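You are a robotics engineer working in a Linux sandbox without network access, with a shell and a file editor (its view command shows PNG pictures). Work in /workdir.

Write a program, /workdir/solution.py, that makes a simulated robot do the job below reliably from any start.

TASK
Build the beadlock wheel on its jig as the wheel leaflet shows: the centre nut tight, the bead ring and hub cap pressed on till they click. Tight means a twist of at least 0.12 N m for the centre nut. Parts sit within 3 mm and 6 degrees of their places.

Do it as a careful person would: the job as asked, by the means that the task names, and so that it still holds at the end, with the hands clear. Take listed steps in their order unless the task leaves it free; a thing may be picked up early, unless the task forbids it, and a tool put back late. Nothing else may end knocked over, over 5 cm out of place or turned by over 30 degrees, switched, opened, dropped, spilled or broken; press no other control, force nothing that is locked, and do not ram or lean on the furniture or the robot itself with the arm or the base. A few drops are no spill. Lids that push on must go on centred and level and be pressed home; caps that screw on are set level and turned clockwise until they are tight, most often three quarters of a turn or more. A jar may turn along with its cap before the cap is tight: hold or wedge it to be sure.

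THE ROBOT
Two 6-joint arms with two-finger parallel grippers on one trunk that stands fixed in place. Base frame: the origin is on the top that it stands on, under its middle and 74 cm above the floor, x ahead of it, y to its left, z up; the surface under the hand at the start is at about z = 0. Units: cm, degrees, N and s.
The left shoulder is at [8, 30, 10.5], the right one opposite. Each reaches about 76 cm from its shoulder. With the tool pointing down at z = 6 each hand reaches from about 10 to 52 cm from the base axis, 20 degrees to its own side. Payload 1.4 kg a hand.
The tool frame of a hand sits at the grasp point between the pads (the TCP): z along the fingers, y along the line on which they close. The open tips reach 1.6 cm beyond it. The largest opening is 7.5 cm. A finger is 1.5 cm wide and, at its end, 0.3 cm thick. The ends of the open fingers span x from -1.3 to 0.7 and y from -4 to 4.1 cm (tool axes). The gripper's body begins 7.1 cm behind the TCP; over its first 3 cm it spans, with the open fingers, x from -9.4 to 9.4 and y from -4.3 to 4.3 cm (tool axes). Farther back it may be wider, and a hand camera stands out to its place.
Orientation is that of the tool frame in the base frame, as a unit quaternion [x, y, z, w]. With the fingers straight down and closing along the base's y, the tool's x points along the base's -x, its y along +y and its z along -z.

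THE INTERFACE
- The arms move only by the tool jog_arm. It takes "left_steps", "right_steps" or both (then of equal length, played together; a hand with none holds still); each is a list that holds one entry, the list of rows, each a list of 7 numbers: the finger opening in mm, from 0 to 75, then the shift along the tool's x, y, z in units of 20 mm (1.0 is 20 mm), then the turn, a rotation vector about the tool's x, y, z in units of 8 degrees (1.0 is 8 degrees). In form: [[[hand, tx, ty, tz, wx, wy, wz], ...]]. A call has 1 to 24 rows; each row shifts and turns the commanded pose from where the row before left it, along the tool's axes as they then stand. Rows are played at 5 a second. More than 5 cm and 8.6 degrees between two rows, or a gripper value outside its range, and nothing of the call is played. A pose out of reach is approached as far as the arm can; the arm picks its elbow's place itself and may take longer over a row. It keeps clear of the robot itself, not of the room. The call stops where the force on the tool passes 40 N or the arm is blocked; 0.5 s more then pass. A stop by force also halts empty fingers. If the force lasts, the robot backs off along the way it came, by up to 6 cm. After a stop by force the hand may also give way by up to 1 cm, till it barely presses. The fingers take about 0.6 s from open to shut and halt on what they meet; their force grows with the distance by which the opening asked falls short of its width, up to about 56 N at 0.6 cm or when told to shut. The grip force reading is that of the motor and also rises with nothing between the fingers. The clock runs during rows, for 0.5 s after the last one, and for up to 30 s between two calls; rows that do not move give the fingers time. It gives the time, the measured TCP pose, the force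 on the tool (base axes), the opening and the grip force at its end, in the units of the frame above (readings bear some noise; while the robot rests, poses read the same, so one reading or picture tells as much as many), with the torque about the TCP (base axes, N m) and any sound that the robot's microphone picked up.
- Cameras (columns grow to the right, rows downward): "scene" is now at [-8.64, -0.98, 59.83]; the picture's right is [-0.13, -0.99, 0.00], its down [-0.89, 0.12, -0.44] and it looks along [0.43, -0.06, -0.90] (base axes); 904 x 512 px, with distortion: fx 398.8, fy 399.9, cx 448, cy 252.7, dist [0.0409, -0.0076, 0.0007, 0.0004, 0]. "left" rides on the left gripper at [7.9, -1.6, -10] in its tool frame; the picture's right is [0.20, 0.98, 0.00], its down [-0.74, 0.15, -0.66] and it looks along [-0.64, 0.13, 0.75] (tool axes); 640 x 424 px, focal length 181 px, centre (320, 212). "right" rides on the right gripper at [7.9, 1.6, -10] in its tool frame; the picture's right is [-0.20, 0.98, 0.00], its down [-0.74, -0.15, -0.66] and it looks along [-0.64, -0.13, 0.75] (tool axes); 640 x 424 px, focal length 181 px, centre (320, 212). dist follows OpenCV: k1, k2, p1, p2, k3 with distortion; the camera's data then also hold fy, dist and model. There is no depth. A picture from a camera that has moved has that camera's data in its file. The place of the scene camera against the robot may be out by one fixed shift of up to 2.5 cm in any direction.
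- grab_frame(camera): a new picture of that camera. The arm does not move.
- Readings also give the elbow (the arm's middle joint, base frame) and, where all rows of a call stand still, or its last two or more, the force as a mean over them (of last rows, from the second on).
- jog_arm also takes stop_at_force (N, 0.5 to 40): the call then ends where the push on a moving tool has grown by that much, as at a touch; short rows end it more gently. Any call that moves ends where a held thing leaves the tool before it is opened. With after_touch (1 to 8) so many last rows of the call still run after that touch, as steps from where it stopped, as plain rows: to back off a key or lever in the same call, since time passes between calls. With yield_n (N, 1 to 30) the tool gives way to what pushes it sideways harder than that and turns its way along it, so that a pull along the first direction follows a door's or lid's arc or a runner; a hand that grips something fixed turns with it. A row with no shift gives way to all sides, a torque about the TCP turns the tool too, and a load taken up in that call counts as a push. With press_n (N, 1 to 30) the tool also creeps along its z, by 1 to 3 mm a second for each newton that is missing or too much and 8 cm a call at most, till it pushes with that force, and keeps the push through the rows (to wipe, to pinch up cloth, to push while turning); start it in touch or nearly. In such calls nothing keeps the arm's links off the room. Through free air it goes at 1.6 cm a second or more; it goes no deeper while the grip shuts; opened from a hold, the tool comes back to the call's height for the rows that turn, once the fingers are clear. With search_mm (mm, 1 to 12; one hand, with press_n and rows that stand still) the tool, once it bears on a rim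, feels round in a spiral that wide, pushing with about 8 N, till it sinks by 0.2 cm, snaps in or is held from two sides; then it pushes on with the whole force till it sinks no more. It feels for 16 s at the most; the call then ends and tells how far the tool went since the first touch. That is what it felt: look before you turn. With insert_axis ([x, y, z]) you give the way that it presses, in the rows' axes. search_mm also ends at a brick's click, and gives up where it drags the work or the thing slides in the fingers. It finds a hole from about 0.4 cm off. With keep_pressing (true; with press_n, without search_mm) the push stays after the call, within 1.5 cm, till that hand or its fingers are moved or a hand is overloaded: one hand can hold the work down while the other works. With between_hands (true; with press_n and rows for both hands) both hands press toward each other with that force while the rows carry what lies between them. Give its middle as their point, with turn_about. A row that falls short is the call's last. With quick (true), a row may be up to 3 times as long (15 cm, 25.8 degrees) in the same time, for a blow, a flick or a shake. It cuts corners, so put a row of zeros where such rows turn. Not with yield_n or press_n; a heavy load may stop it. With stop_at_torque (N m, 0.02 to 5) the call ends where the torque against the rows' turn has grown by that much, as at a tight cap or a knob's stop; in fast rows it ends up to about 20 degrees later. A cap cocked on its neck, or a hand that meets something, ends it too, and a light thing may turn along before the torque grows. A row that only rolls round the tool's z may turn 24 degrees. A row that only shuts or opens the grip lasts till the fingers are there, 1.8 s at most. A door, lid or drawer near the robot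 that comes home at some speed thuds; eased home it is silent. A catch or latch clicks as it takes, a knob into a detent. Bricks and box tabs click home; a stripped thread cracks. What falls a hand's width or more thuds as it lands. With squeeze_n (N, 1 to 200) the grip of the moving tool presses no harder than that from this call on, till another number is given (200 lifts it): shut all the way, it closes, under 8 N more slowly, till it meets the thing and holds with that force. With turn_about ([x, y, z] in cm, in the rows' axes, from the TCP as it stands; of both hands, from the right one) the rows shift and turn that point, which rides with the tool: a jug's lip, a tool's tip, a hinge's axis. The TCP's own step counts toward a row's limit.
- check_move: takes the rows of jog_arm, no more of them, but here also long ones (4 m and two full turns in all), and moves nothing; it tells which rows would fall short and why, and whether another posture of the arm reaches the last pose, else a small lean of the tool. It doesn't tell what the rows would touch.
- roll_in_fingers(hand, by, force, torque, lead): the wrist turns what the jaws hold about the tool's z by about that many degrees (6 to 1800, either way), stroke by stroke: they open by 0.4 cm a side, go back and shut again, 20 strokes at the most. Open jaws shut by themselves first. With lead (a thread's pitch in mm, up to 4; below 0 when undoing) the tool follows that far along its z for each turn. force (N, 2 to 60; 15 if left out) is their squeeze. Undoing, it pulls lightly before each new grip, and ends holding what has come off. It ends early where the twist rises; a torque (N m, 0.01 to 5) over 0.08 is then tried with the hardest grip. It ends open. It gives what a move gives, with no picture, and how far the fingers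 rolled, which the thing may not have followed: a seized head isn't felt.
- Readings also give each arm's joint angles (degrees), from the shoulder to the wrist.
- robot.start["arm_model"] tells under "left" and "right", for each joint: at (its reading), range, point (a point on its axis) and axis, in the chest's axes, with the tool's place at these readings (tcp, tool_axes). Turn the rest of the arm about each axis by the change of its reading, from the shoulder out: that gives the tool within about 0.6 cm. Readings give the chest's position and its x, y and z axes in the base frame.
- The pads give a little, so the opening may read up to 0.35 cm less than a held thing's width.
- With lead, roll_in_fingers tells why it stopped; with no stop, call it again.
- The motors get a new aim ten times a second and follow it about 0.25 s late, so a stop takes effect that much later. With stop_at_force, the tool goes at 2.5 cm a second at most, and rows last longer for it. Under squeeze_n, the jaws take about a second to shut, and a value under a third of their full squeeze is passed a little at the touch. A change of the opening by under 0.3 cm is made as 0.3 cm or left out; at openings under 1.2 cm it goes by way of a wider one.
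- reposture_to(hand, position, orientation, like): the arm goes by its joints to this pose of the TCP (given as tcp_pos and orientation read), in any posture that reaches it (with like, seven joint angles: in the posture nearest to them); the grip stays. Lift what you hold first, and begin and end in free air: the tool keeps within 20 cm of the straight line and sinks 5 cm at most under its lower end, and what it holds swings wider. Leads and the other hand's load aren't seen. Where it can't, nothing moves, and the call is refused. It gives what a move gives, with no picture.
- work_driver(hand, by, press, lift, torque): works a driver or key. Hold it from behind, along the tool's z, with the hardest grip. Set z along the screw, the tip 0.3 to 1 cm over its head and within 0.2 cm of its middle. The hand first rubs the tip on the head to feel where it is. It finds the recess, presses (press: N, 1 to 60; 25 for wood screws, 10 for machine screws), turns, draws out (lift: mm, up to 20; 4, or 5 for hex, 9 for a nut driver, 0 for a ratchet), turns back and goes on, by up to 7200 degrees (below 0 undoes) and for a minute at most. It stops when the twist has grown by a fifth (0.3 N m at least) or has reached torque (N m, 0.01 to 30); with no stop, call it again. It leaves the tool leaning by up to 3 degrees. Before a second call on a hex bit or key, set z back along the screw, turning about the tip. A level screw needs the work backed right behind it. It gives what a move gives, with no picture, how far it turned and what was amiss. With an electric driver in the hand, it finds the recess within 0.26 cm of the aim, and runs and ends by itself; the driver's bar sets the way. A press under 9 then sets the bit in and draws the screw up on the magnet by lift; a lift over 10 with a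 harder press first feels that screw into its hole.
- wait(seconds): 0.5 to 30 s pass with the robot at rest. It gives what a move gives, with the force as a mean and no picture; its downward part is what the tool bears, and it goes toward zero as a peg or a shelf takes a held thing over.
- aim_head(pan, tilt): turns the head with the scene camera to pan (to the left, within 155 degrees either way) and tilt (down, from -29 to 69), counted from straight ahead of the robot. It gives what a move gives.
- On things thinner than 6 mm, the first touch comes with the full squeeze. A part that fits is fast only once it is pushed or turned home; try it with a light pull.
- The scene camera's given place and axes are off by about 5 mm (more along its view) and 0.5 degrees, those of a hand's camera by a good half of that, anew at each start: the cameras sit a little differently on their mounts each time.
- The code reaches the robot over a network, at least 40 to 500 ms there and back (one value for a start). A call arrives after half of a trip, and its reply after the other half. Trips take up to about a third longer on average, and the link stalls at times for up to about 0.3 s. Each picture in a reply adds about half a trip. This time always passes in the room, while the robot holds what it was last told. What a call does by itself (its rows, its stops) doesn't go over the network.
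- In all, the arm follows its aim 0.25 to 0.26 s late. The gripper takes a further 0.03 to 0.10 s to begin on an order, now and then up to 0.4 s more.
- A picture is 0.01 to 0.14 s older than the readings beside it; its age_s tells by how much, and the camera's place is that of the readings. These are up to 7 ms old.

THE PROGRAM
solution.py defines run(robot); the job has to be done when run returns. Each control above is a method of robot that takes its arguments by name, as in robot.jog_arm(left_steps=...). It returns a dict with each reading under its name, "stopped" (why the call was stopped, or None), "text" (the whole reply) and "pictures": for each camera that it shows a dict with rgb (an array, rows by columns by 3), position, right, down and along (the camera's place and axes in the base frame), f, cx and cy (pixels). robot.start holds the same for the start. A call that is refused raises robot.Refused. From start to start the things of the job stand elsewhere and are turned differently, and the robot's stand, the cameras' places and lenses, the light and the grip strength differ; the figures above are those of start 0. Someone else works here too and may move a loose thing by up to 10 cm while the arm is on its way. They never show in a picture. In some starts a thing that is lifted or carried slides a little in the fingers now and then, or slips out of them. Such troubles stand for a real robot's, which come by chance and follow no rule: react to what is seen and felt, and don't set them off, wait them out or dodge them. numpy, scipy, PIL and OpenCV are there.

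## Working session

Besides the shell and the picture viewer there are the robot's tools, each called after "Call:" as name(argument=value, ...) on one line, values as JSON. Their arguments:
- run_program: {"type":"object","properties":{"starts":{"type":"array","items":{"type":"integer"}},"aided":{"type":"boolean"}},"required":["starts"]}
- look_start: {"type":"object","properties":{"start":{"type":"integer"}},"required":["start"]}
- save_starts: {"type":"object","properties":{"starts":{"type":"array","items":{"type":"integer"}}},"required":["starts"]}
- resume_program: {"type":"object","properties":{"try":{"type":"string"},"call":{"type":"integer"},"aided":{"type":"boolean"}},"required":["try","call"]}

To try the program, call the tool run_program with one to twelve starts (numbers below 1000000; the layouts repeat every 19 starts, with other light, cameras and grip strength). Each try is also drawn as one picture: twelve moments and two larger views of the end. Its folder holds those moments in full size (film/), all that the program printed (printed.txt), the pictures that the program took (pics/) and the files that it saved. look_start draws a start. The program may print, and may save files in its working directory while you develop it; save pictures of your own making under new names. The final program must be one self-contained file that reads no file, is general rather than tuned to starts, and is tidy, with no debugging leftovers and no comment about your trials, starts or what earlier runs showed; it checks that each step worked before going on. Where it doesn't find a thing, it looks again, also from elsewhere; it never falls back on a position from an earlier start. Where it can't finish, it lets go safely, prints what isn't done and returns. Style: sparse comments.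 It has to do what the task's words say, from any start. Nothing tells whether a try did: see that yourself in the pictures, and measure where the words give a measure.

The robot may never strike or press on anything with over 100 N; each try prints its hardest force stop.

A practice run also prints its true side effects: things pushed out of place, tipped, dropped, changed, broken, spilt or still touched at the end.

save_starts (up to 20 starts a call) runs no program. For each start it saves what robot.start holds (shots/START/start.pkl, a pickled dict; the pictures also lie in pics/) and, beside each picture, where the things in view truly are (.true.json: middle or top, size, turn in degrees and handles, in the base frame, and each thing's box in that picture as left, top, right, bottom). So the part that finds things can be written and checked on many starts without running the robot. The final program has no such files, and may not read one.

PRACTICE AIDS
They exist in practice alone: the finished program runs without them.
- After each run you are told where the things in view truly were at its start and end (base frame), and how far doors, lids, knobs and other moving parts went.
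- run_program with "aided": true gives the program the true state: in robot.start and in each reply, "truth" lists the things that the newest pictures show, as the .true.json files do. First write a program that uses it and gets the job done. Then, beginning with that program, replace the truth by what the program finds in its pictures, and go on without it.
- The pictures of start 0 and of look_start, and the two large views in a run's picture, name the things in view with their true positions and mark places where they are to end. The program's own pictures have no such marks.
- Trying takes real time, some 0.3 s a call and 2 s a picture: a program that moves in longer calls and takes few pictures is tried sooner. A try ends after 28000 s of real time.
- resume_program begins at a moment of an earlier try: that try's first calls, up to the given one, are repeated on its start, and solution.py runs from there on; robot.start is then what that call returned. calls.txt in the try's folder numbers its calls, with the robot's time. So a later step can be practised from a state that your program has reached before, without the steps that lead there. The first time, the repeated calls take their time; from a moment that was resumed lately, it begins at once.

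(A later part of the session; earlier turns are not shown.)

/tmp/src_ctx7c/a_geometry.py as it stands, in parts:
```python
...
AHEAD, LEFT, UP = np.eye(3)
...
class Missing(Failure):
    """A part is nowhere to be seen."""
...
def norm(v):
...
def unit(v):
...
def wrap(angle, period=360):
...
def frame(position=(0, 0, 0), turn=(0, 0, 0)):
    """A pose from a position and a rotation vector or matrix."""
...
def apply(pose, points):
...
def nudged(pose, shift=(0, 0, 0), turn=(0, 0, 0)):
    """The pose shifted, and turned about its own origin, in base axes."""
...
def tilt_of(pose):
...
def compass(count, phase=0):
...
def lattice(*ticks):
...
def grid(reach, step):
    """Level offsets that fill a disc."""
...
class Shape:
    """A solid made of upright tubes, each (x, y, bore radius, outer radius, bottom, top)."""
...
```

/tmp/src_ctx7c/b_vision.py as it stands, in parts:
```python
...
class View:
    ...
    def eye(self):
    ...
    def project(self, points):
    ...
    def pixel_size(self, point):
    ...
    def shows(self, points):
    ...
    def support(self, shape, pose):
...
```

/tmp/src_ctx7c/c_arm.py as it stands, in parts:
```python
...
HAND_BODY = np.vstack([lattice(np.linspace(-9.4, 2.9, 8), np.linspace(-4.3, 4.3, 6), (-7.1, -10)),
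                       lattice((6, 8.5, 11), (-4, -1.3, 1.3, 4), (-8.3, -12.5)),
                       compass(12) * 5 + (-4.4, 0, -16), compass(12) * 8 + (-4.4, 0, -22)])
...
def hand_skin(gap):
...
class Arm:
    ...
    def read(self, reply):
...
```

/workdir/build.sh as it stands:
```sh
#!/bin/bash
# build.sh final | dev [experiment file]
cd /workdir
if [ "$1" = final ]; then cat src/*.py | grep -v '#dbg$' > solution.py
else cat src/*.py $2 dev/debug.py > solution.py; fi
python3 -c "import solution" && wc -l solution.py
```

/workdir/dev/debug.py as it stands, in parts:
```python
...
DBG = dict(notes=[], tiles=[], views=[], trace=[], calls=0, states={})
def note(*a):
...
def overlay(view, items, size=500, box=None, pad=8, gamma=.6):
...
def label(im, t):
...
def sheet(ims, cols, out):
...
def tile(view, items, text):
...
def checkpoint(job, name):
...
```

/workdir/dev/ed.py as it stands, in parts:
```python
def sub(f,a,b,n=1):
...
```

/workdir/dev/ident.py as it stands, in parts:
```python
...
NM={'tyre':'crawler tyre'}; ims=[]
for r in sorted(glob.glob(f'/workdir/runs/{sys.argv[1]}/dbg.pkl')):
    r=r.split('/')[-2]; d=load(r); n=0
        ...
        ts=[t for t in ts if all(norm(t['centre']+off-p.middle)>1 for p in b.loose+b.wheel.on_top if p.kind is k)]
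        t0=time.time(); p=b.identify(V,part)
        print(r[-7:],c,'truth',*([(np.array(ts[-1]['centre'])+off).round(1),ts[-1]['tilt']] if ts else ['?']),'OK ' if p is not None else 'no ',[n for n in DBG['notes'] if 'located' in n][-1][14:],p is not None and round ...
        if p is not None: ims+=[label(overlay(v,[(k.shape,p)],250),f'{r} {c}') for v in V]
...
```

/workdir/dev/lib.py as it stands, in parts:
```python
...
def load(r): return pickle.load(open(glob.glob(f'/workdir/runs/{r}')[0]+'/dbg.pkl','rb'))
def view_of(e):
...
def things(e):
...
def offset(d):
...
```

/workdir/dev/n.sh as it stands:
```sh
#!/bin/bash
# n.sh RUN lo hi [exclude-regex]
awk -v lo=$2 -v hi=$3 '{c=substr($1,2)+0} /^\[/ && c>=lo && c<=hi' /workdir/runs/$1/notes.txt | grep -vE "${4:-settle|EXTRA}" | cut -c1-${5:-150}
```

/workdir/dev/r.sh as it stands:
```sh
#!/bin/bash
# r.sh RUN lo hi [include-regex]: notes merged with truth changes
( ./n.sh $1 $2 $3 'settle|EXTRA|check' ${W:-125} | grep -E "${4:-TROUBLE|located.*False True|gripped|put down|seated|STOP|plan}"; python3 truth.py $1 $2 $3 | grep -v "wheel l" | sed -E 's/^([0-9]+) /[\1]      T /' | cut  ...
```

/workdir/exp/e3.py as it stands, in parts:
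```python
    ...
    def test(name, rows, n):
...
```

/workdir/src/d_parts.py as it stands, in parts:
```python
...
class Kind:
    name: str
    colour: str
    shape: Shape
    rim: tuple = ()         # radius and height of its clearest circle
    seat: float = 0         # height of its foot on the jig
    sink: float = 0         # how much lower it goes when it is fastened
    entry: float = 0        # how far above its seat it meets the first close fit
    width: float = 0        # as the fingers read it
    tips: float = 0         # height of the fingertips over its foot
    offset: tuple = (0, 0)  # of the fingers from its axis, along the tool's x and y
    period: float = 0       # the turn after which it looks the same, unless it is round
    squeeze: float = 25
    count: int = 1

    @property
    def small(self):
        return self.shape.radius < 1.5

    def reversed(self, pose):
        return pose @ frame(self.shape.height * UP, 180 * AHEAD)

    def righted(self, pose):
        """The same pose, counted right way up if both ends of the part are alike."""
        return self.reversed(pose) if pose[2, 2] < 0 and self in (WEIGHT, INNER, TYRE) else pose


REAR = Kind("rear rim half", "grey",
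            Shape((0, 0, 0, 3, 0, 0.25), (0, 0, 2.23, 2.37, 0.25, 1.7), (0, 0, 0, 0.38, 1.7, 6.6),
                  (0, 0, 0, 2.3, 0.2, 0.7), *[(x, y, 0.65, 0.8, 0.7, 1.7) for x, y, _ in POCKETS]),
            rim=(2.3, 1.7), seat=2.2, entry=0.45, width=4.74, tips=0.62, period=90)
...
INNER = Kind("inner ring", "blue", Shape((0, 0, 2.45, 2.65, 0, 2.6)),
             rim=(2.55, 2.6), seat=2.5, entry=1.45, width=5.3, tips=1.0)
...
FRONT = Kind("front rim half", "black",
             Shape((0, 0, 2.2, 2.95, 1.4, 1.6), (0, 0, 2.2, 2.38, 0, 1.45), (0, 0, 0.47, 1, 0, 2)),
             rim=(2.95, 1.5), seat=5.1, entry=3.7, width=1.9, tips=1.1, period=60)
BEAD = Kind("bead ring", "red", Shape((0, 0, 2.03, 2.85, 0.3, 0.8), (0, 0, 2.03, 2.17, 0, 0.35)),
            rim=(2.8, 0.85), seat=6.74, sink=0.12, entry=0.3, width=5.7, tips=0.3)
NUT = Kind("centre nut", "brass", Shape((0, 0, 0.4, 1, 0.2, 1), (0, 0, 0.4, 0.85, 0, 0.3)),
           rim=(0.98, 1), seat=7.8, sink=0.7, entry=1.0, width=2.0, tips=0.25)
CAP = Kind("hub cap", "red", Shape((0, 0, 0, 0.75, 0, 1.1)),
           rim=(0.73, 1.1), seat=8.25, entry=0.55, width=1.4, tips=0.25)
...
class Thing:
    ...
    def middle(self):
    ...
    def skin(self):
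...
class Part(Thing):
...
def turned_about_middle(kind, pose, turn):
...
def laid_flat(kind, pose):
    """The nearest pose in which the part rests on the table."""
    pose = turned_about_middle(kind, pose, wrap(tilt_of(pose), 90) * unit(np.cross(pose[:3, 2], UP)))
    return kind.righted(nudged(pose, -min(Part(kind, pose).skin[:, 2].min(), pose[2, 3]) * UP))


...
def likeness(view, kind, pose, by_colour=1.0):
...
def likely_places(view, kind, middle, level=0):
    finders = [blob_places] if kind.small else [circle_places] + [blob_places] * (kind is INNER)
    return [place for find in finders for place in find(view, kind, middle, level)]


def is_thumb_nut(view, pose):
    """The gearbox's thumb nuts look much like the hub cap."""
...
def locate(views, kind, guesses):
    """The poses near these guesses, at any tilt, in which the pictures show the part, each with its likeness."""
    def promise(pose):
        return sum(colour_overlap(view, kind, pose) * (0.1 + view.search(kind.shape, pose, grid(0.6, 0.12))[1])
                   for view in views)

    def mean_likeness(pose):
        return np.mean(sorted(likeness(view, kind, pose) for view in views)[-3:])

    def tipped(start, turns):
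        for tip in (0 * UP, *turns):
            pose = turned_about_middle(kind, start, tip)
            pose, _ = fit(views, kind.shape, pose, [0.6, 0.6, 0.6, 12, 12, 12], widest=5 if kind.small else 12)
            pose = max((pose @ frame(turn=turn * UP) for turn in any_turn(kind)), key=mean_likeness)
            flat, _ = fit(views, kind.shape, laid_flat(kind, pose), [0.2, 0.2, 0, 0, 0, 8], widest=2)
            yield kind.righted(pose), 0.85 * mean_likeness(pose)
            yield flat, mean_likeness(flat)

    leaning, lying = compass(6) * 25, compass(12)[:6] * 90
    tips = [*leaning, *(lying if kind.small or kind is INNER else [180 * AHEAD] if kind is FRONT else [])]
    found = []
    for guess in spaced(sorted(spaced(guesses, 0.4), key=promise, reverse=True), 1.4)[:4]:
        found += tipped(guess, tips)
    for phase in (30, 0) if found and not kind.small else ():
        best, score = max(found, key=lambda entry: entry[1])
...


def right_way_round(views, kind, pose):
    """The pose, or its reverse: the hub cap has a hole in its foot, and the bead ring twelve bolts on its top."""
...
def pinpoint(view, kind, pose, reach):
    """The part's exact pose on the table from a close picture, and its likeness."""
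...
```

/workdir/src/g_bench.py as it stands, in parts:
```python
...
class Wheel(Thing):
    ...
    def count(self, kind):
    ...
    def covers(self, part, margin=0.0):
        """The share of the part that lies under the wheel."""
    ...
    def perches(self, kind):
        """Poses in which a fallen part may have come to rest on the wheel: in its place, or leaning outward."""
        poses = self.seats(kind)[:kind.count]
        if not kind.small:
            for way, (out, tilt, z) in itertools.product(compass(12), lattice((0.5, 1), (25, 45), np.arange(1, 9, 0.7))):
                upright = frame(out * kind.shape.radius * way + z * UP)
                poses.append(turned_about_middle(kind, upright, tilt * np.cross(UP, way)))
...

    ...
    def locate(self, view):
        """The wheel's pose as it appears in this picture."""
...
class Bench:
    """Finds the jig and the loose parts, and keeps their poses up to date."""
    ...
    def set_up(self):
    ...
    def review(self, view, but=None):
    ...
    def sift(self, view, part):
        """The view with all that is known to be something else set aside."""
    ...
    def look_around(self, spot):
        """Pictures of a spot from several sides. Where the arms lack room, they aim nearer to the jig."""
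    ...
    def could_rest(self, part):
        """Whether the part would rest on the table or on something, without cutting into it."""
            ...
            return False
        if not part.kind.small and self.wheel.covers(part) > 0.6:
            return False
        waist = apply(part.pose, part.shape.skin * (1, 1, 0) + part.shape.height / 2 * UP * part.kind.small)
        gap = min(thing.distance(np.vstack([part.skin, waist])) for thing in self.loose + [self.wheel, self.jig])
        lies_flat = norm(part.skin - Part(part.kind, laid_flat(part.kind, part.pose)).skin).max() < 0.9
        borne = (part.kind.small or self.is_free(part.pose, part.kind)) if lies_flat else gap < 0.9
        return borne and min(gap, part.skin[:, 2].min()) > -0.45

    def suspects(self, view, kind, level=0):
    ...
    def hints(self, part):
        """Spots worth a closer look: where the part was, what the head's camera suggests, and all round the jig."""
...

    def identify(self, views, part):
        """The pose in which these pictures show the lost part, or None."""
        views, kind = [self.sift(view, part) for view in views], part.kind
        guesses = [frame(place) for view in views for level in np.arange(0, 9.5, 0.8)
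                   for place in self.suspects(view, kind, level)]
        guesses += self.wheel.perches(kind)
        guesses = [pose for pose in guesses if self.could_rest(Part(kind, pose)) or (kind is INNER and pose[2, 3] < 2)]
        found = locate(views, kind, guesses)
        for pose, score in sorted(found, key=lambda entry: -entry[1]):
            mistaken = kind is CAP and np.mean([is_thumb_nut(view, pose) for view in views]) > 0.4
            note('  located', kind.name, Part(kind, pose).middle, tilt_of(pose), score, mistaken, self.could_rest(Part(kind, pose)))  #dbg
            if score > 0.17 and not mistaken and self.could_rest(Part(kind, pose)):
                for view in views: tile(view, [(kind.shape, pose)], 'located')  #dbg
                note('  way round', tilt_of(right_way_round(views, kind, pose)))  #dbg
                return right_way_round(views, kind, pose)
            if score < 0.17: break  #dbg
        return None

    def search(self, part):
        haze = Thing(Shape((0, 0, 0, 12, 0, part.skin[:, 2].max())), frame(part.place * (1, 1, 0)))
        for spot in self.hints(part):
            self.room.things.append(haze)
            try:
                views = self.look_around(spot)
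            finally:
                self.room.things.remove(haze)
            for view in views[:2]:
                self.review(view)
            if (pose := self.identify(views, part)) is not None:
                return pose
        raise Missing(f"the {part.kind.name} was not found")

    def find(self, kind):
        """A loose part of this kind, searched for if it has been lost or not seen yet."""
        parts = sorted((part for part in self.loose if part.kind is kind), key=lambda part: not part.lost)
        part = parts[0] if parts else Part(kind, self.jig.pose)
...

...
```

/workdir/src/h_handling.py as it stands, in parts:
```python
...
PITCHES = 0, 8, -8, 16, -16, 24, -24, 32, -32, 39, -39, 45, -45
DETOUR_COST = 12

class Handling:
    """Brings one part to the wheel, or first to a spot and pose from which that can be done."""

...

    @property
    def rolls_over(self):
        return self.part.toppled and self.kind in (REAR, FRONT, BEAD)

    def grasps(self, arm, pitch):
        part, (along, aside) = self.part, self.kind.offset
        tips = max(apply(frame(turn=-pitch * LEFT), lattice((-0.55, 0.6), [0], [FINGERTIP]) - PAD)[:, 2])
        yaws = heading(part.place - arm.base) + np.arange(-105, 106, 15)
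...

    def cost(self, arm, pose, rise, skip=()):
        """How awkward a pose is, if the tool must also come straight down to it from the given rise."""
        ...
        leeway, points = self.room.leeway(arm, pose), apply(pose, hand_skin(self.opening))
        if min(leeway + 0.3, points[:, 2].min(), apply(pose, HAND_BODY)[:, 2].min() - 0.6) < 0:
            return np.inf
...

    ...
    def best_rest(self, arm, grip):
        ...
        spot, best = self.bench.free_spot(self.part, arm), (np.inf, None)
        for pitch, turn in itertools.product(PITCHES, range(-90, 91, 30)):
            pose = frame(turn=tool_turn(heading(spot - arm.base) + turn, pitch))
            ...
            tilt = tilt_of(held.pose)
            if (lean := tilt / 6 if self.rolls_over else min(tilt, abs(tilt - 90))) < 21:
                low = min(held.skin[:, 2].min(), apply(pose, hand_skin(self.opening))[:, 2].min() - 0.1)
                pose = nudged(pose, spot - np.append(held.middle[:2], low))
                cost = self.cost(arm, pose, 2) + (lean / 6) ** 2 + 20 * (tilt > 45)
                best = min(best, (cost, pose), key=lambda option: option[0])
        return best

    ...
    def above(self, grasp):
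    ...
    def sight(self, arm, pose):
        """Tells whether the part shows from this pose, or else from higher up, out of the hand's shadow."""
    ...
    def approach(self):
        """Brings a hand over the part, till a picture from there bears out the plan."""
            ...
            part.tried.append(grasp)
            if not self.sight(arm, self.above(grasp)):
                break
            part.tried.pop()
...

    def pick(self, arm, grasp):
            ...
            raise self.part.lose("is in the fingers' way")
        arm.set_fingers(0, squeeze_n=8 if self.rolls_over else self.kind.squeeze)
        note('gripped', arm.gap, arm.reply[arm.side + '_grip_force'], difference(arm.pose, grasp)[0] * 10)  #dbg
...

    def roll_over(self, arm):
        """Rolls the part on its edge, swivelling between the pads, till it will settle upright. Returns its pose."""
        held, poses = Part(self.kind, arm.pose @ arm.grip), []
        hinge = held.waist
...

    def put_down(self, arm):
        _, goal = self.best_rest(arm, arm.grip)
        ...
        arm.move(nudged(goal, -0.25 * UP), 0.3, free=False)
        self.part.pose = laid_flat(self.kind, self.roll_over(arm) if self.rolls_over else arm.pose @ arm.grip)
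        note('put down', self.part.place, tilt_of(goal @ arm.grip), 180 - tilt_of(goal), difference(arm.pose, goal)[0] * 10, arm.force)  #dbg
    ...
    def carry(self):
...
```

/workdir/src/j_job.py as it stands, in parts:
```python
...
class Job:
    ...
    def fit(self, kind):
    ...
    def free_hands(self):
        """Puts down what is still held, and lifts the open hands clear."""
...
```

```bash
cd /workdir/dev && cat > t.py <<'E'
from ed import sub
import re
f='src/g_bench.py'
s=open('/workdir/'+f).read()
a=s.index('    def identify(self'); b=s.index('    def find(self')
s=s[:a]+'''    def identify(self, views, part):
        """The pose in which these pictures most likely show the lost part, and its likeness."""
        views, kind = [self.sift(view, part) for view in views], part.kind
        levels = np.arange(0, 9.5, 0.8)
        guesses = [frame(place) for view in views for level in levels for place in self.suspects(view, kind, level)]
        guesses = [pose for pose in guesses + self.wheel.perches(kind)
                   if self.could_rest(Part(kind, pose)) or (kind is INNER and pose[2, 3] < 2)]
        for pose, score in sorted(locate(views, kind, guesses), key=lambda entry: -entry[1]):
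            mistaken = kind is CAP and np.mean([is_thumb_nut(view, pose) for view in views]) > 0.4
            if not mistaken and self.could_rest(Part(kind, pose)):
                note('  located', kind.name, Part(kind, pose).middle, tilt_of(right_way_round(views, kind, pose)), score, False, True)  #dbg
                for view in views: tile(view, [(kind.shape, pose)], 'located')  #dbg
                return right_way_round(views, kind, pose), score
        note('  located nothing')  #dbg
        return None, 0.0

    def search(self, part):
        haze = Thing(Shape((0, 0, 0, 12, 0, part.skin[:, 2].max())), frame(part.place * (1, 1, 0)))
        best = None, 0.09
        for spot in self.hints(part):
            self.room.things.append(haze)
            try:
                views = self.look_around(spot)
            finally:
                self.room.things.remove(haze)
            for view in views[:2]:
                self.review(view)
            best = max(best, self.identify(views, part), key=lambda entry: entry[1])
            if best[1] > 0.17:
                break
        if best[0] is None:
            raise Missing(f"the {part.kind.name} was not found")
        return best[0]

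'''+s[b:]
open('/workdir/'+f,'w').write(s)
sub(f,'''        if not kind.small:
            for way, (out, tilt, z) in itertools.product(compass(12), lattice((0.5, 1), (25, 45), np.arange(1, 9, 0.7))):
''','''        if kind.small:
            poses += [frame(spot + z * UP) for spot in grid(3, 0.6) for z in (7.3, 8.1) if self.count(FRONT)]
        else:
            for way, out, tilt, z in itertools.product(compass(12), (0.5, 1), (25, 45), np.arange(1, 9, 0.7)):
''')
sub(f,'in its place, or leaning outward."""','in its place, on top, or leaning."""')
sub('src/h_handling.py','''            if not self.sight(arm, self.above(grasp)):
                break''','''            # A part that has fallen onto the wheel hardly stands out, so there the fingers have to tell.
            if not self.sight(arm, self.above(grasp)) and part.middle[2] < FRONT.seat:
                break''')
sub('dev/ident.py','p=b.identify(V,part)','p,s=b.identify(V,part); p=p if s>.09 else None')
E
python3 t.py; time (python3 ident.py '042_start45' 'cap' 7 > /tmp/o1 & python3 ident.py '042_start42' 'cap' 11 >/tmp/o2; wait); cat /tmp/o1 /tmp/o2 | sed -E 's/ +/ /g' | cut -c1-130
```

```text
start45 510 truth [30.6 3.5 8.9] 32 OK hub cap [47.27 4.57 0.4 ] 77.68 0.12 False True 78 15
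start45 520 truth [30.6 3.5 8.9] 32 no hub cap [30.6 3.33 8.8 ] 30.43 0.09 False True False 15
start45 528 truth [30.6 3.5 8.9] 32 no hub cap [30.65 3.25 8.75] 16.06 0.08 False True False 16
start45 538 truth [30.6 3.5 8.9] 32 OK hub cap [30.65 3.57 8.88] 35.67 0.18 False True 36 15
start45 557 truth [30.6 3.5 8.9] 32 OK hub cap [46.18 4.74 1.21] 78.43 0.15 False True 78 16
start45 567 truth [30.6 3.5 8.9] 32 OK hub cap [30.61 3.4 8.88] 30.34 0.10 False True 30 17
start45 575 truth [30.6 3.5 8.9] 32 OK hub cap [30.64 3.39 8.83] 29.98 0.09 False True 30 17
start42 588 truth [ 17.7 -10.6 0.6] 180 OK hub cap [ 17.77 -10.58 0.55] 180.00 0.18 False True 180 15
start42 609 truth [ 17.7 -10.6 0.6] 180 no hub cap [22.94 -1.02 8.8 ] 0.00 0.00 False True False 22
start42 619 truth [ 17.7 -10.6 0.6] 180 no hub cap [22.94 -1.02 8.8 ] 0.00 0.00 False True False 23
start42 627 truth [ 17.7 -10.6 0.6] 180 no hub cap [20.19 59.66 0.74] 90.00 0.03 False True False 22
start42 638 truth [ 17.7 -10.6 0.6] 180 OK hub cap [ 17.8 -10.9 0.79] 59.40 0.30 False True 59 15
start42 754 truth [21.6 -2.4 8.1] 85 OK hub cap [21.69 -2.35 8. ] 88.56 0.14 False True 89 17
start42 774 truth [21.6 -2.4 8.1] 85 no hub cap [19.8 59.1 0.74] 90.00 0.03 False True False 22
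start42 784 truth [21.6 -2.4 8.1] 85 no hub cap [22.94 -1.02 8.8 ] 0.00 0.00 False True False 25
start42 792 truth [21.6 -2.4 8.1] 85 no hub cap [22.94 -1.02 8.8 ] 0.00 0.00 False True False 25
start42 803 truth [21.6 -2.4 8.1] 85 OK hub cap [21.59 -2.38 8.12] 84.68 0.10 False True 85 15
start42 811 truth [21.6 -2.4 8.1] 85 no hub cap [21.72 -2.24 7.89] 87.37 0.08 False True False 20
real	3m44.640s
user	5m36.741s
sys	0m0.544s
```

```bash
cd /workdir/dev && cat > t.py <<'E'
from ed import sub
f='src/g_bench.py'
s=open('/workdir/'+f).read()
a=s.index('        for pose, score in sorted(locate('); b=s.index('    def find(self')
s=s[:a]+'''        for pose, score in sorted(locate(views, kind, guesses), key=lambda entry: -entry[1]):
            found = Part(kind, right_way_round(views, kind, pose))
            if found.perched and self.could_rest(found): DBG['perched'] = max(DBG.get('perched', 0), score)  #dbg
            if score > (0.09 if found.perched else 0.17) and self.could_rest(found):
                if kind is not CAP or np.mean([is_thumb_nut(view, pose) for view in views]) < 0.4:
                    note('  located', kind.name, found.middle, tilt_of(found.pose), score, False, True)  #dbg
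                    for view in views: tile(view, [(kind.shape, pose)], 'located')  #dbg
                    if DBG.get('all'): continue  #dbg
                    return found.pose
        note('  located nothing')  #dbg
        return None

    def search(self, part):
        haze = Thing(Shape((0, 0, 0, 12, 0, part.skin[:, 2].max())), frame(part.place * (1, 1, 0)))
        for spot in self.hints(part):
            self.room.things.append(haze)
            try:
                views = self.look_around(spot)
            finally:
                self.room.things.remove(haze)
            for view in views[:2]:
                self.review(view)
            if (pose := self.identify(views, part)) is not None:
                return pose
        raise Missing(f"the {part.kind.name} was not found")

'''+s[b:]
open('/workdir/'+f,'w').write(s)
sub(f,'"""The pose in which these pictures most likely show the lost part, and its likeness."""','"""The pose in which these pictures show the lost part, or None."""')
sub(f,'''        lies_flat = norm(part.skin - Part(part.kind, laid_flat(part.kind, part.pose)).skin).max() < 0.9
''','''        flat = Part(part.kind, laid_flat(part.kind, part.pose))
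        lies_flat = norm(part.skin - flat.skin).max() < (0.3 if part.kind.small else 0.9)
''')
sub('src/d_parts.py','''    @property
    def waist(self):''','''    @property
    def perched(self):
        """A small part on top of the wheel hardly stands out."""
        return self.kind.small and self.middle[2] > 7.2

    @property
    def waist(self):''')
sub('src/h_handling.py','''            # A part that has fallen onto the wheel hardly stands out, so there the fingers have to tell.
            if not self.sight(arm, self.above(grasp)) and part.middle[2] < FRONT.seat:''','''            if not self.sight(arm, self.above(grasp)) and not part.perched:''')
sub('dev/ident.py','p,s=b.identify(V,part); p=p if s>.09 else None',"DBG.update(notes=[],perched=0,all='-a' in sys.argv); p=b.identify(V,part)")
sub('dev/ident.py',"if 'located' in n][-1][14:],p is not None and round(tilt_of(p))","if 'located' in n][0][14:],'perched',round(DBG['perched'],2)")
E
python3 t.py; time (python3 ident.py '042_start*' 'nut' 2 -a > /tmp/o1 & python3 ident.py '042_start4[23]' 'cap' 5 -a >/tmp/o2; wait); cat /tmp/o1 /tmp/o2 | sed -E 's/ +/ /g' | cut -c1-130
```

```text
start42 412 truth [25.7 -4.9 7. ] 0 no centre nut [25.88 -4.9 7.03] 8.46 0.35 False True perched 0.11 19
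start43 498 truth [32.3 -3.7 0.5] 0 no centre nut [32.07 -4.16 0.5 ] 0.00 0.45 False True perched 0.01 20
start45 324 truth [28.5 -0.9 7. ] 0 no centre nut [28.54 -0.79 6.98] 8.00 0.28 False True perched 0.14 20
start48 366 truth [30.6 -0.9 7.7] 101 no nothing perched 0.09 20
start48 376 truth [30.6 -0.9 7.7] 101 no centre nut [30.73 -0.95 7.82] 92.18 0.12 False True perched 0.12 19
start42 588 truth [ 17.7 -10.6 0.6] 180 no hub cap [ 17.77 -10.58 0.55] 180.00 0.18 False True perched 0.04 16
start42 609 truth [ 17.7 -10.6 0.6] 180 no nothing perched 0 25
start42 619 truth [ 17.7 -10.6 0.6] 180 no nothing perched 0 25
start42 627 truth [ 17.7 -10.6 0.6] 180 no nothing perched 0 25
start42 638 truth [ 17.7 -10.6 0.6] 180 no hub cap [ 17.69 -10.52 0.55] 180.00 0.27 False True perched 0.04 16
start43 656 truth [33.2 0.3 0.6] 0 no hub cap [33.06 0.08 0.55] 0.00 0.31 False True perched 0.04 18
real	2m7.222s
user	3m44.039s
sys	0m0.675s
```

```bash
cd /workdir
cat > exp/flip.py <<'E'


_set_up = Bench.set_up
def _build(self):
    b = self.bench; checkpoint(self, 'find the jig'); b.set_up()
    def upright(kind):
        for _ in range(5):
            try:
                self.free_hands(); checkpoint(self, 'again')
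                part = b.find(kind)
                if tilt_of(part.pose) < 5: return
                Handling(b, part).carry()
            except Failure as e: note('TROUBLE', e); print(e)
    for kind in globals().get('WHICH', (BEAD, FRONT, NUT)):
        part = b.find(kind); part.pose = kind.reversed(part.pose); part.tried = [np.eye(4)] * 4
        checkpoint(self, 'flip ' + kind.name); upright(kind)
        part.lost = True; part.tried = []
        checkpoint(self, 'back ' + kind.name); upright(kind)
        if kind is not NUT: self.free_hands()
        try: Handling(b, part).approach()
        except Failure as e: note('TROUBLE', e); print(e)
Job.build = _build
E
./build.sh dev exp/flip.py
```

```text
2086 solution.py
```

Call:
run_program(starts=[50,51,52], aided=true)

```text
start 50: the program ran to its end; ended at 2481 s after 794 calls; force stops 0; side effects: none; picture: runs/043_start50/film.png
truly, at the start (base frame, cm): rear rim half middle [17.2, -18.3, 3.3], turned 27.0 degrees; brass weight middle [18.9, -25.8, 1.1], turned -71.0 degrees; brass weight middle [27.4, -26.7, 1.1], turned 169.0 degrees; brass weight middle [42.0, -3.9, 1.1], turned -126.0 degrees; brass weight middle [47.8, -17.7, 1.1], turned -126.0 degrees; inner ring middle [18.9, 13.0, 1.3], turned 108.0 degrees; crawler tyre middle [39.4, 12.8, 2.0], turned 46.0 degrees; front rim half middle [16.1, 0.2, 1.0], turned 161.0 degrees; bead ring middle [29.9, -20.6, 0.5], turned -155.0 degrees; centre nut middle [26.6, 8.1, 0.5], turned 136.0 degrees; hub cap middle [33.8, -34.0, 0.6], turned -155.0 degrees; thumb nut middle [42.2, 31.9, 0.6], turned -90.0 degrees; thumb nut middle [42.2, 26.9, 0.6], turned -90.0 degrees; scrap tray middle [30.2, 27.9, 1.1], turned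 -90.0 degrees; gearbox cover middle [41.7, 42.4, 1.7], turned -90.0 degrees; gearbox leaflet middle [63.1, 43.4, 13.3], turned -90.0 degrees
truly, at the end (base frame, cm): rear rim half middle [17.2, -18.3, 3.3], turned 27.0 degrees; brass weight middle [18.9, -25.8, 1.1], turned -71.0 degrees; brass weight middle [27.4, -26.7, 1.1], turned 169.0 degrees; brass weight middle [42.0, -3.9, 1.1], turned -126.0 degrees; brass weight middle [47.8, -17.7, 1.1], turned -126.0 degrees; inner ring middle [18.9, 13.0, 1.3], turned 108.0 degrees; crawler tyre middle [39.4, 12.8, 2.0], turned 46.0 degrees; front rim half middle [12.3, 2.6, 1.0], turned -75.0 degrees; bead ring middle [36.7, -22.1, 0.5], turned -129.0 degrees; centre nut middle [11.8, 1.0, 2.0], turned -164.0 degrees; hub cap middle [33.8, -34.0, 0.6], turned -155.0 degrees; scrap tray middle [30.2, 27.9, 1.1], turned -90.0 degrees; thumb nut middle [42.2, 31.9, 0.6], turned -90.0 degrees; thumb nut middle [42.2, 26.9, 0.6], turned -90.0 degrees; gearbox cover middle [41.7, 42.4, 1.7], turned -90.0 degrees; output gear middle [37.2, 60.4, 0.9], turned -90.0 degrees
no hand can take hold of the front rim half
the centre nut is in the fingers' way
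the centre nut was not found
the centre nut was not found
the centre nut was not found
the centre nut was not found
the centre nut was not found
the centre nut was not found
the centre nut was not found
the centre nut was not found
the centre nut is not where it was
Not done: fit the rear rim half, fit the brass weight, fit the inner ring, fit the tyre, fit the front rim half, fit the bead ring, press the bead ring home, fit the centre nut, tighten the centre nut, fit the hub cap, press the hub cap home.
calls 794 pics 279 cpu 817

start 51: the program ran to its end; ended at 500 s after 196 calls; force stops 0; side effects: none; picture: runs/043_start51/film.png
truly, at the start (base frame, cm): rear rim half middle [14.9, 5.5, 3.3], turned -49.0 degrees; brass weight middle [41.7, 4.6, 1.1], turned -75.0 degrees; brass weight middle [7.5, 14.8, 1.1], turned 23.0 degrees; brass weight middle [10.1, -16.8, 1.1], turned -116.0 degrees; brass weight middle [32.5, -3.4, 1.1], turned -134.0 degrees; inner ring middle [23.0, 15.4, 1.3], turned 107.0 degrees; crawler tyre middle [35.1, 14.6, 2.0], turned 166.0 degrees; front rim half middle [13.4, -4.7, 1.0], turned -153.0 degrees; bead ring middle [33.6, -14.6, 0.5], turned 30.0 degrees; centre nut middle [25.2, 8.3, 0.5], turned 95.0 degrees; hub cap middle [18.0, -21.8, 0.6], turned -46.0 degrees; thumb nut middle [37.2, 31.9, 0.6], turned -90.0 degrees; thumb nut middle [37.2, 36.9, 0.6], turned -90.0 degrees; scrap tray middle [25.2, 32.9, 1.1], turned -90.0 degrees; gearbox cover middle [36.7, 47.4, 1.7], turned -90.0 degrees; gearbox leaflet middle [58.1, 48.4, 13.3], turned -90.0 degrees
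truly, at the end (base frame, cm): rear rim half middle [14.9, 5.5, 3.3], turned -49.0 degrees; brass weight middle [41.7, 4.6, 1.1], turned -75.0 degrees; brass weight middle [7.5, 14.8, 1.1], turned 23.0 degrees; brass weight middle [10.1, -16.8, 1.1], turned -116.0 degrees; brass weight middle [32.6, -3.4, 1.1], turned -134.0 degrees; inner ring middle [23.0, 15.4, 1.3], turned 107.0 degrees; crawler tyre middle [35.1, 14.6, 2.0], turned 166.0 degrees; front rim half middle [11.8, -9.3, 1.0], turned 87.0 degrees; bead ring middle [31.9, -18.8, 0.5], turned 145.0 degrees; centre nut middle [22.4, -15.1, 0.5], turned 149.0 degrees; hub cap middle [18.0, -21.8, 0.6], turned -46.0 degrees; scrap tray middle [25.2, 32.9, 1.1], turned -90.0 degrees; thumb nut middle [37.2, 31.9, 0.6], turned -90.0 degrees; thumb nut middle [37.2, 36.9, 0.6], turned -90.0 degrees; gearbox cover middle [36.7, 47.4, 1.7], turned -90.0 degrees; gearbox leaflet middle [58.1, 48.4, 13.3], turned -90.0 degrees
Not done: fit the rear rim half, fit the brass weight, fit the inner ring, fit the tyre, fit the front rim half, fit the bead ring, press the bead ring home, fit the centre nut, tighten the centre nut, fit the hub cap, press the hub cap home.
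calls 196 pics 47 cpu 119

start 52: the program ran to its end; ended at 2795 s after 741 calls; force stops 0; side effects: none; picture: runs/043_start52/film.png
truly, at the start (base frame, cm): rear rim half middle [11.3, 2.1, 3.3], turned -174.0 degrees; brass weight middle [34.8, -17.6, 1.1], turned -71.0 degrees; brass weight middle [31.2, -14.5, 1.1], turned -101.0 degrees; brass weight middle [41.4, -22.9, 1.1], turned -59.0 degrees; brass weight middle [38.9, -15.1, 1.1], turned -173.0 degrees; inner ring middle [24.1, -8.8, 1.3], turned 134.0 degrees; crawler tyre middle [40.3, 19.4, 2.0], turned -80.0 degrees; front rim half middle [37.6, 6.8, 1.0], turned 69.0 degrees; bead ring middle [39.8, -6.3, 0.5], turned 57.0 degrees; centre nut middle [32.6, -6.4, 0.5], turned -13.0 degrees; hub cap middle [34.9, -22.5, 0.6], turned 61.0 degrees; thumb nut middle [42.2, 36.9, 0.6], turned -90.0 degrees; thumb nut middle [42.2, 41.9, 0.6], turned -90.0 degrees; scrap tray middle [30.2, 37.9, 1.1], turned -90.0 degrees; gearbox cover middle [41.7, 52.4, 1.7], turned -90.0 degrees; gearbox leaflet middle [63.1, 53.4, 13.3], turned -90.0 degrees
truly, at the end (base frame, cm): rear rim half middle [11.3, 2.1, 3.3], turned -174.0 degrees; brass weight middle [34.8, -17.6, 1.1], turned -71.0 degrees; brass weight middle [31.2, -14.5, 1.1], turned -101.0 degrees; brass weight middle [41.4, -22.9, 1.1], turned -59.0 degrees; brass weight middle [38.9, -15.1, 1.1], turned -173.0 degrees; inner ring middle [24.1, -8.8, 1.3], turned 134.0 degrees; crawler tyre middle [40.3, 19.4, 2.0], turned -80.0 degrees; front rim half middle [16.9, 14.0, 1.0], turned 108.0 degrees; bead ring middle [28.1, 27.4, 0.5], turned -12.0 degrees; centre nut middle [18.4, 14.5, 2.0], turned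 143.0 degrees; hub cap middle [34.9, -22.5, 0.6], turned 61.0 degrees; scrap tray middle [30.2, 37.9, 1.1], turned -90.0 degrees; thumb nut middle [42.2, 36.9, 0.6], turned -90.0 degrees; thumb nut middle [42.2, 41.9, 0.6], turned -90.0 degrees; gearbox cover middle [41.7, 52.4, 1.7], turned -90.0 degrees
the front rim half is not where it was
the centre nut is not where it was
the centre nut was not found
the centre nut was not found
the centre nut was not found
the centre nut was not found
the centre nut was not found
the centre nut was not found
the centre nut was not found
the centre nut was not found
the centre nut is not where it was
Not done: fit the rear rim half, fit the brass weight, fit the inner ring, fit the tyre, fit the front rim half, fit the bead ring, press the bead ring home, fit the centre nut, tighten the centre nut, fit the hub cap, press the hub cap home.
calls 741 pics 277 cpu 794
```

```bash
cd /workdir/dev; for s in 50 51 52; do echo == $s; W=110 ./r.sh 043_start$s 40 200 '== [fb]|TROUBLE|located [^n]|gripped|put down|rolled|STOP' | head -42; done
```

```text
== 50
[48] ===== flip bead ring
[56] gripped 5.75 7.60 [ 0.25 -0.66 2.19]
[57] T bead ri [29.9, -20.7, 0.5] -155 t0
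[60] rolled [17.28 3.46 16.68] [1.3 0.3 1.4] 5.75
[61] put down [ 34.69 -22.91 0. ] 111.09 45.00 [-17.49 -5.16 -2.71] [1.3 0.3 1.4]
[61] T bead ri [35.1, -22.6, 2.6] -109 t63
[66] ===== back bead ring
[68] T bead ri [36.7, -22.1, 0.5] -129 t0
[76] located bead ring [ 37.92 -22.2 0.4 ] 0.00 0.51 False True
[78] ===== flip front rim half
[86] gripped 5.87 9.70 [-1.11 0.15 0.46]
[87] T front r [16.0, 0.2, 1.0] 161 t0
[91] rolled [-5. -1.07 8.47] [-1.1 -1.4 4. ] 5.87
[92] put down [17.77 3.02 0. ] 111.02 45.00 [34.24 10.5 -3.51] [-1.1 -1.4 4. ]
[92] T front r [16.6, 3.0, 2.8] -81 t73
[97] ===== back front rim half
[100] T front r [16.7, 3.1, 2.8] -80 t77
[117] located front rim half [ 7.88 -22.59 1. ] 0.00 0.17 False True
[139] TROUBLE no hand can take hold of the front rim half
[139] ===== flip centre nut
[145] gripped 1.96 25.60 [-0.07 -0.38 1.13]
[146] T centre [26.6, 8.0, 0.5] 135 t1
[149] put down [14.3 1.87 1. ] 95.68 45.00 [-2.29 -1.77 10.78] [1.3 0.2 6.2]
[175] T front r [15.0, 2.5, 1.0] -96 t0 | centre [13.7, 2.3, 2.1] 76 t133
[181] TROUBLE the centre nut is in the fingers' way
[191] T front r [12.3, 2.6, 1.0] -75 t0 | centre [11.8, 1.0, 2.0] -164 t79
== 51
[47] ===== flip bead ring
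[54] gripped 5.72 12.40 [-0.54 -0.07 0.35]
[55] T bead ri [33.6, -14.7, 0.5] 30 t0
[59] rolled [ 3.41 -8.52 13.93] [ 0. -2.9 4.8] 5.72
[60] put down [ 29.54 -15.6 0. ] 118.77 45.00 [-12.38 28.54 -3.46] [ 0. -2.9 4.8]
[60] T bead ri [31.0, -16.4, 2.6] 166 t63
[65] ===== back bead ring
[69] T brass w [32.6, -3.4, 1.1] -134 t0 | bead ri [31.9, -18.2, 0.5] 144 t0
[77] located bead ring [ 30.86 -18.49 0.4 ] 0.00 0.49 False True
[79] ===== flip front rim half
[98] gripped 5.89 11.10 [-0.15 1.25 0.59]
[99] T front r [13.4, -4.8, 1.0] -153 t0
[103] rolled [-6.3 2.29 10.39] [-0.8 -0.6 3.4] 5.87
[104] put down [ 14.4 -10.08 0. ] 102.87 45.00 [29.26 -6.48 0.32] [-0.8 -0.6 3.4]
[104] T front r [15.1, -9.8, 2.8] 75 t80
[109] ===== back front rim half
[113] T front r [11.8, -9.3, 1.0] 87 t0
[119] located front rim half [10.46 -9.34 1. ] 0.00 0.45 False True
[129] ===== flip centre nut
[146] gripped 1.96 21.10 [0.25 1.28 2.05]
[147] T centre [25.2, 8.4, 0.5] 95 t0
[150] put down [ 21.68 -15.36 1. ] 101.71 39.00 [1.02 0.34 3.07] [0.1 0.5 4.3]
[160] T centre [22.3, -15.1, 1.0] 75 t90
[165] gripped 1.99 21.80 [ 0.01 0.77 -0.76]
[169] put down [ 21.22 -15.24 0. ] 19.00 39.00 [1.15 0.08 0.67] [0.6 0.2 1.8]
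[174] ===== back centre nut
[176] T bead ri [31.9, -18.8, 0.5] 145 t0 | centre [22.4, -15.1, 0.5] 149 t180
[184] located centre nut [ 21.34 -15.33 0.5 ] 0.00 0.31 False True
== 52
[47] ===== flip bead ring
[54] gripped 5.76 6.50 [-0.37 0.23 0.07]
[55] T bead ri [39.9, -6.3, 0.5] 57 t0
[59] rolled [ 0.29 26.46 29.16] [ 4. 11.4 7.7] 5.76
[60] put down [23.95 18.96 0. ] 110.85 45.00 [-13.52 -8.01 8.78] [ 4. 11.4 7.7]
[60] T bead ri [24.1, 21.5, 4.2] -15 t74
[65] ===== back bead ring
[67] T bead ri [25.7, 25.0, 0.5] -9 t0
[74] located bead ring [25.51 25.45 0.4 ] 0.00 0.57 False True
[81] ===== flip front rim half
[87] gripped 5.92 11.40 [-0.15 0.41 0.91]
[88] T front r [37.6, 6.9, 1.0] 69 t0
[92] rolled [-5.39 -2.51 9.33] [-1.5 -0.2 3.1] 5.92
[93] put down [20.58 14.43 0. ] 110.90 45.00 [29.53 19.81 -2.14] [-1.5 -0.2 3.1]
[93] T front r [20.3, 14.0, 2.9] 119 t76 | bead ri [27.9, 26.8, 1.3] -13 t26
[98] ===== back front rim half
[101] T front r [20.1, 14.2, 2.8] 119 t76 | bead ri [28.1, 27.4, 0.5] -12 t0
[108] located front rim half [40.14 19.91 3.81] 3.24 0.24 False True
[112] TROUBLE the front rim half is not where it was
[112] ===== flip centre nut
[127] gripped 2.08 22.10 [1.14 0.7 0.55]
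[128] T centre [32.6, -6.3, 0.5] -14 t2
[130] put down [17.15 14.29 1. ] 101.81 39.00 [-5.91 -0.92 11.92] [ 1.2 -1. 5.8]
[142] T front r [16.9, 14.0, 1.0] 108 t0 | centre [18.4, 14.5, 2.0] 143 t128
[144] TROUBLE the centre nut is not where it was
```

```bash
cd /workdir/dev
cat > t.py <<'E'
from lib import *
ims=[]
d=load('043_start51'); off=offset(d)
for lo,hi in ((176,200),(129,146),(160,166)):
    for e in [e for e in d['views'] if lo<=e['call']<=hi and e['side']]:
        t=[t for t in things(e) if t['name']=='centre nut']
        if not t: continue
        t=t[0]; v=view_of(e)
        p=np.array(t['centre'])+off; u=v.project(p[None])[0]
        ims.append(label(overlay(v,[],260,box=(*u,2/v.pixel_size(p)),gamma=.7),f"{e['call']} t{t['tilt']} d{norm(v.eye-p):.0f}"))
print(t)
sheet(ims,5,'/workdir/v/a.png')
E
python3 t.py
```

```text
{'name': 'centre nut', 'centre': [22.3, -15.1, 1.0], 'size': [2.0, 2.0, 1.0], 'yaw': 75.0, 'tilt': 90, 'foot_top_z': [-0.4, 2.5]}
```

View /workdir/v/a.png

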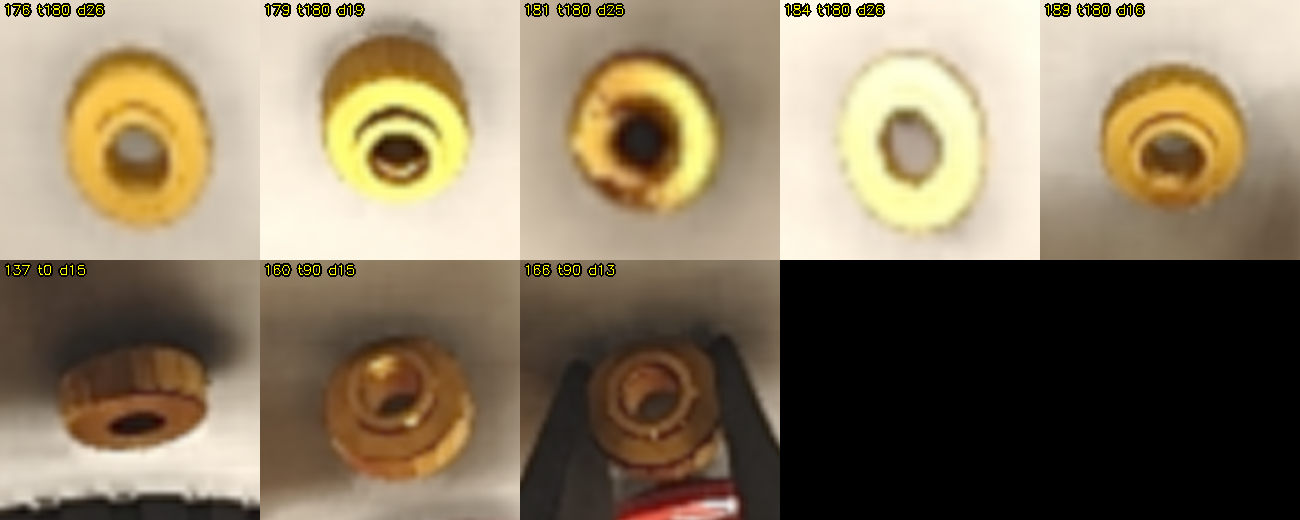

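```bash
cd /workdir/dev && cat > t.py <<'E'
from lib import *
NEW=Shape((0,0,0.43,1,0.3,1),(0,0,0.4,0.58,0,0.97)); out=[]
for r in sorted(glob.glob('/workdir/runs/0[34][2367]_*/dbg.pkl')):
    r=r.split('/')[-2]; d=load(r)
    if 0 not in d['states'] or r<'036': continue
    off=offset(d)
    for e in d['views']:
        if not e['side']: continue
        for t in things(e):
            if t['name']!='centre nut' or t['centre'][2]>0.55 or 5<t['tilt']<175: continue
            p=(np.array(t['centre'])+off)*(1,1,0)
            if norm(e['pose'][:3,3]-p)>27: continue
            v=view_of(e)
            if v.shows(apply(frame(p),NUT.shape.skin)).mean()<.9: continue
            pose,s=pinpoint(v,NUT,frame(p),0.8)
            sp=[0.15,0.15,0,0,0,0]
            if s>.17:
                a=fit([v],NEW,pose,sp)
                out.append((t['tilt']>90,norm(v.eye-p),v.support(NUT.shape,pose),a[1],fit([v],NEW,NUT.reversed(pose),sp)[1],norm(a[0][:3,3]-pose[:3,3])))
o=np.array(out,float)
print(o[o[:,0]==1])
for lo,hi in ((0,18),(18,27)):
    m=o[(o[:,0]==0)&(o[:,1]>lo)&(o[:,1]<=hi)]
    print(len(m),m[:,2:].mean(0),np.percentile(m[:,3]-m[:,4],[0,2,10,50,90,100]).round(3).tolist())
E
time python3 t.py
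```

```text
[[ 1.   26.07  0.54  0.55  0.55  0.04]
 [ 1.   19.06  0.61  0.55  0.36  0.05]
 [ 1.   25.97  0.56  0.6   0.56  0.02]
 [ 1.   26.01  0.62  0.65  0.67  0.01]
 [ 1.   16.16  0.47  0.5   0.48  0.05]]
66 [0.51 0.56 0.38 0.02] [0.055, 0.064, 0.085, 0.179, 0.273, 0.321]
343 [0.56 0.61 0.49 0.03] [-0.046, 0.027, 0.062, 0.11, 0.193, 0.297]
real	1m35.956s
user	1m33.426s
sys	0m1.422s
```

```bash
cd /workdir/dev && cat > t2.py <<'E'
from ed import sub
f='src/d_parts.py'
sub(f,'Shape((0, 0, 0.4, 1, 0.2, 1), (0, 0, 0.4, 0.85, 0, 0.3))','Shape((0, 0, 0.43, 1, 0.3, 1), (0, 0, 0.4, 0.58, 0, 0.97))')
sub(f,'''    squeeze: float = 25
''','''    recline: float = 90     # its tilt when it is set down on its side
    squeeze: float = 25
''')
sub(f,'tips=1.1, period=60)','tips=1.1, period=60, recline=76)')
sub(f,'width=5.7, tips=0.3)','width=5.7, tips=0.3, recline=64)')
sub(f,'''    pose = turned_about_middle(kind, pose, wrap(tilt_of(pose), 90) * unit(np.cross(pose[:3, 2], UP)))
''','''    lean = min(tilt_of(pose) - (0, kind.recline, 180), key=abs)
    pose = turned_about_middle(kind, pose, lean * unit(np.cross(pose[:3, 2], UP)))
''')
sub(f,'''    leaning, lying = compass(6) * 25, compass(12)[:6] * 90
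    tips = [*leaning, *(lying if kind.small or kind is INNER else [180 * AHEAD] if kind is FRONT else [])]
''','''    tips, lying = list(compass(6) * 25), list(compass(12) * kind.recline)
    tips += lying + [180 * AHEAD] if kind is FRONT else lying[:6] if kind.small or kind is INNER else []
''')
sub(f,'[blob_places] * (kind is INNER)','[blob_places] * (kind in (INNER, FRONT))')
f='src/g_bench.py'
sub(f,'(kind is INNER and pose[2, 3] < 2)','(kind in (INNER, FRONT) and pose[2, 3] < 2)')
sub(f,'''        if not part.kind.small and self.wheel.covers(part) > 0.6:
            return False
''','''        if any(norm(part.middle - arm.base) < 10 for arm in self.room.arms):
            return False
        if not part.kind.small and self.wheel.covers(part) > 0.6:
            return False
''')
f='src/h_handling.py'
s=open('/workdir/'+f).read()
a=s.index('    def roll_over('); b=s.index('    def put_down(')
open('/workdir/'+f,'w').write(s[:a]+s[b:])
sub(f,'''
    @property
    def rolls_over(self):
        return self.part.toppled and self.kind in (REAR, FRONT, BEAD)
''','')
sub(f,'self.roll_over(arm) if self.rolls_over else arm.pose @ arm.grip','arm.pose @ arm.grip')
sub(f,'8 if self.rolls_over else self.kind.squeeze','self.kind.squeeze')
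sub(f,'''        for pitch, turn in itertools.product(PITCHES, range(-90, 91, 30)):''','''        for pitch, turn in itertools.product(PITCHES + STEEP_PITCHES, range(-90, 91, 30)):''')
sub(f,'''            if (lean := tilt / 6 if self.rolls_over else min(tilt, abs(tilt - 90))) < 21:
                low = min(held.skin[:, 2].min(), apply(pose, hand_skin(self.opening))[:, 2].min() - 0.1)
                pose = nudged(pose, spot - np.append(held.middle[:2], low))
                cost = self.cost(arm, pose, 2) + (lean / 6) ** 2 + 20 * (tilt > 45)
''','''            if (lean := min(tilt, abs(tilt - self.kind.recline))) < 21:
                low = held.skin[:, 2].min()
                fall = max(low + 0.1 - self.headroom(pose), 0)
                pose = nudged(pose, spot - np.append(held.middle[:2], low - fall))
                cost = self.cost(arm, pose, 2) + (lean / 6) ** 2 + 3 * fall + 20 * (tilt > 45)
''')
sub(f,'''DETOUR_COST = 12''','''STEEP_PITCHES = 52, -52, 59, -59, 66, -66
DETOUR_COST = 12''')
sub(f,'''    def cost(self, arm''','''    def headroom(self, pose):
        """How far the hand could go down before it comes too near the table."""
        return min(apply(pose, hand_skin(self.opening))[:, 2].min(), apply(pose, HAND_BODY)[:, 2].min() - 0.6)

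    def cost(self, arm''')
sub(f,'''if min(leeway + 0.3, points[:, 2].min(), apply(pose, HAND_BODY)[:, 2].min() - 0.6) < 0:''','''if leeway < -0.3 or self.headroom(pose) < 0:''')
E
python3 t2.py; sed -i 's/out.append((t\[.tilt.\]>90.*/out.append((t["tilt"]>90,norm(v.eye-p),0,pinpoint(v,NUT,pose,.3)[1],pinpoint(v,NUT,NUT.reversed(pose),.3)[1]))/' t.py; time python3 t.py
```

```text
[[ 1.   26.07  0.    0.48  0.47]
 [ 1.   19.06  0.    0.43  0.49]
 [ 1.   25.97  0.    0.48  0.44]
 [ 1.   26.01  0.    0.34  0.36]
 [ 1.   16.16  0.    0.41  0.4 ]]
62 [0.   0.48 0.33] [0.057, 0.059, 0.085, 0.139, 0.219, 0.273]
341 [0.   0.53 0.42] [0.002, 0.037, 0.065, 0.112, 0.172, 0.262]
real	1m43.645s
user	1m41.830s
sys	0m0.851s
```

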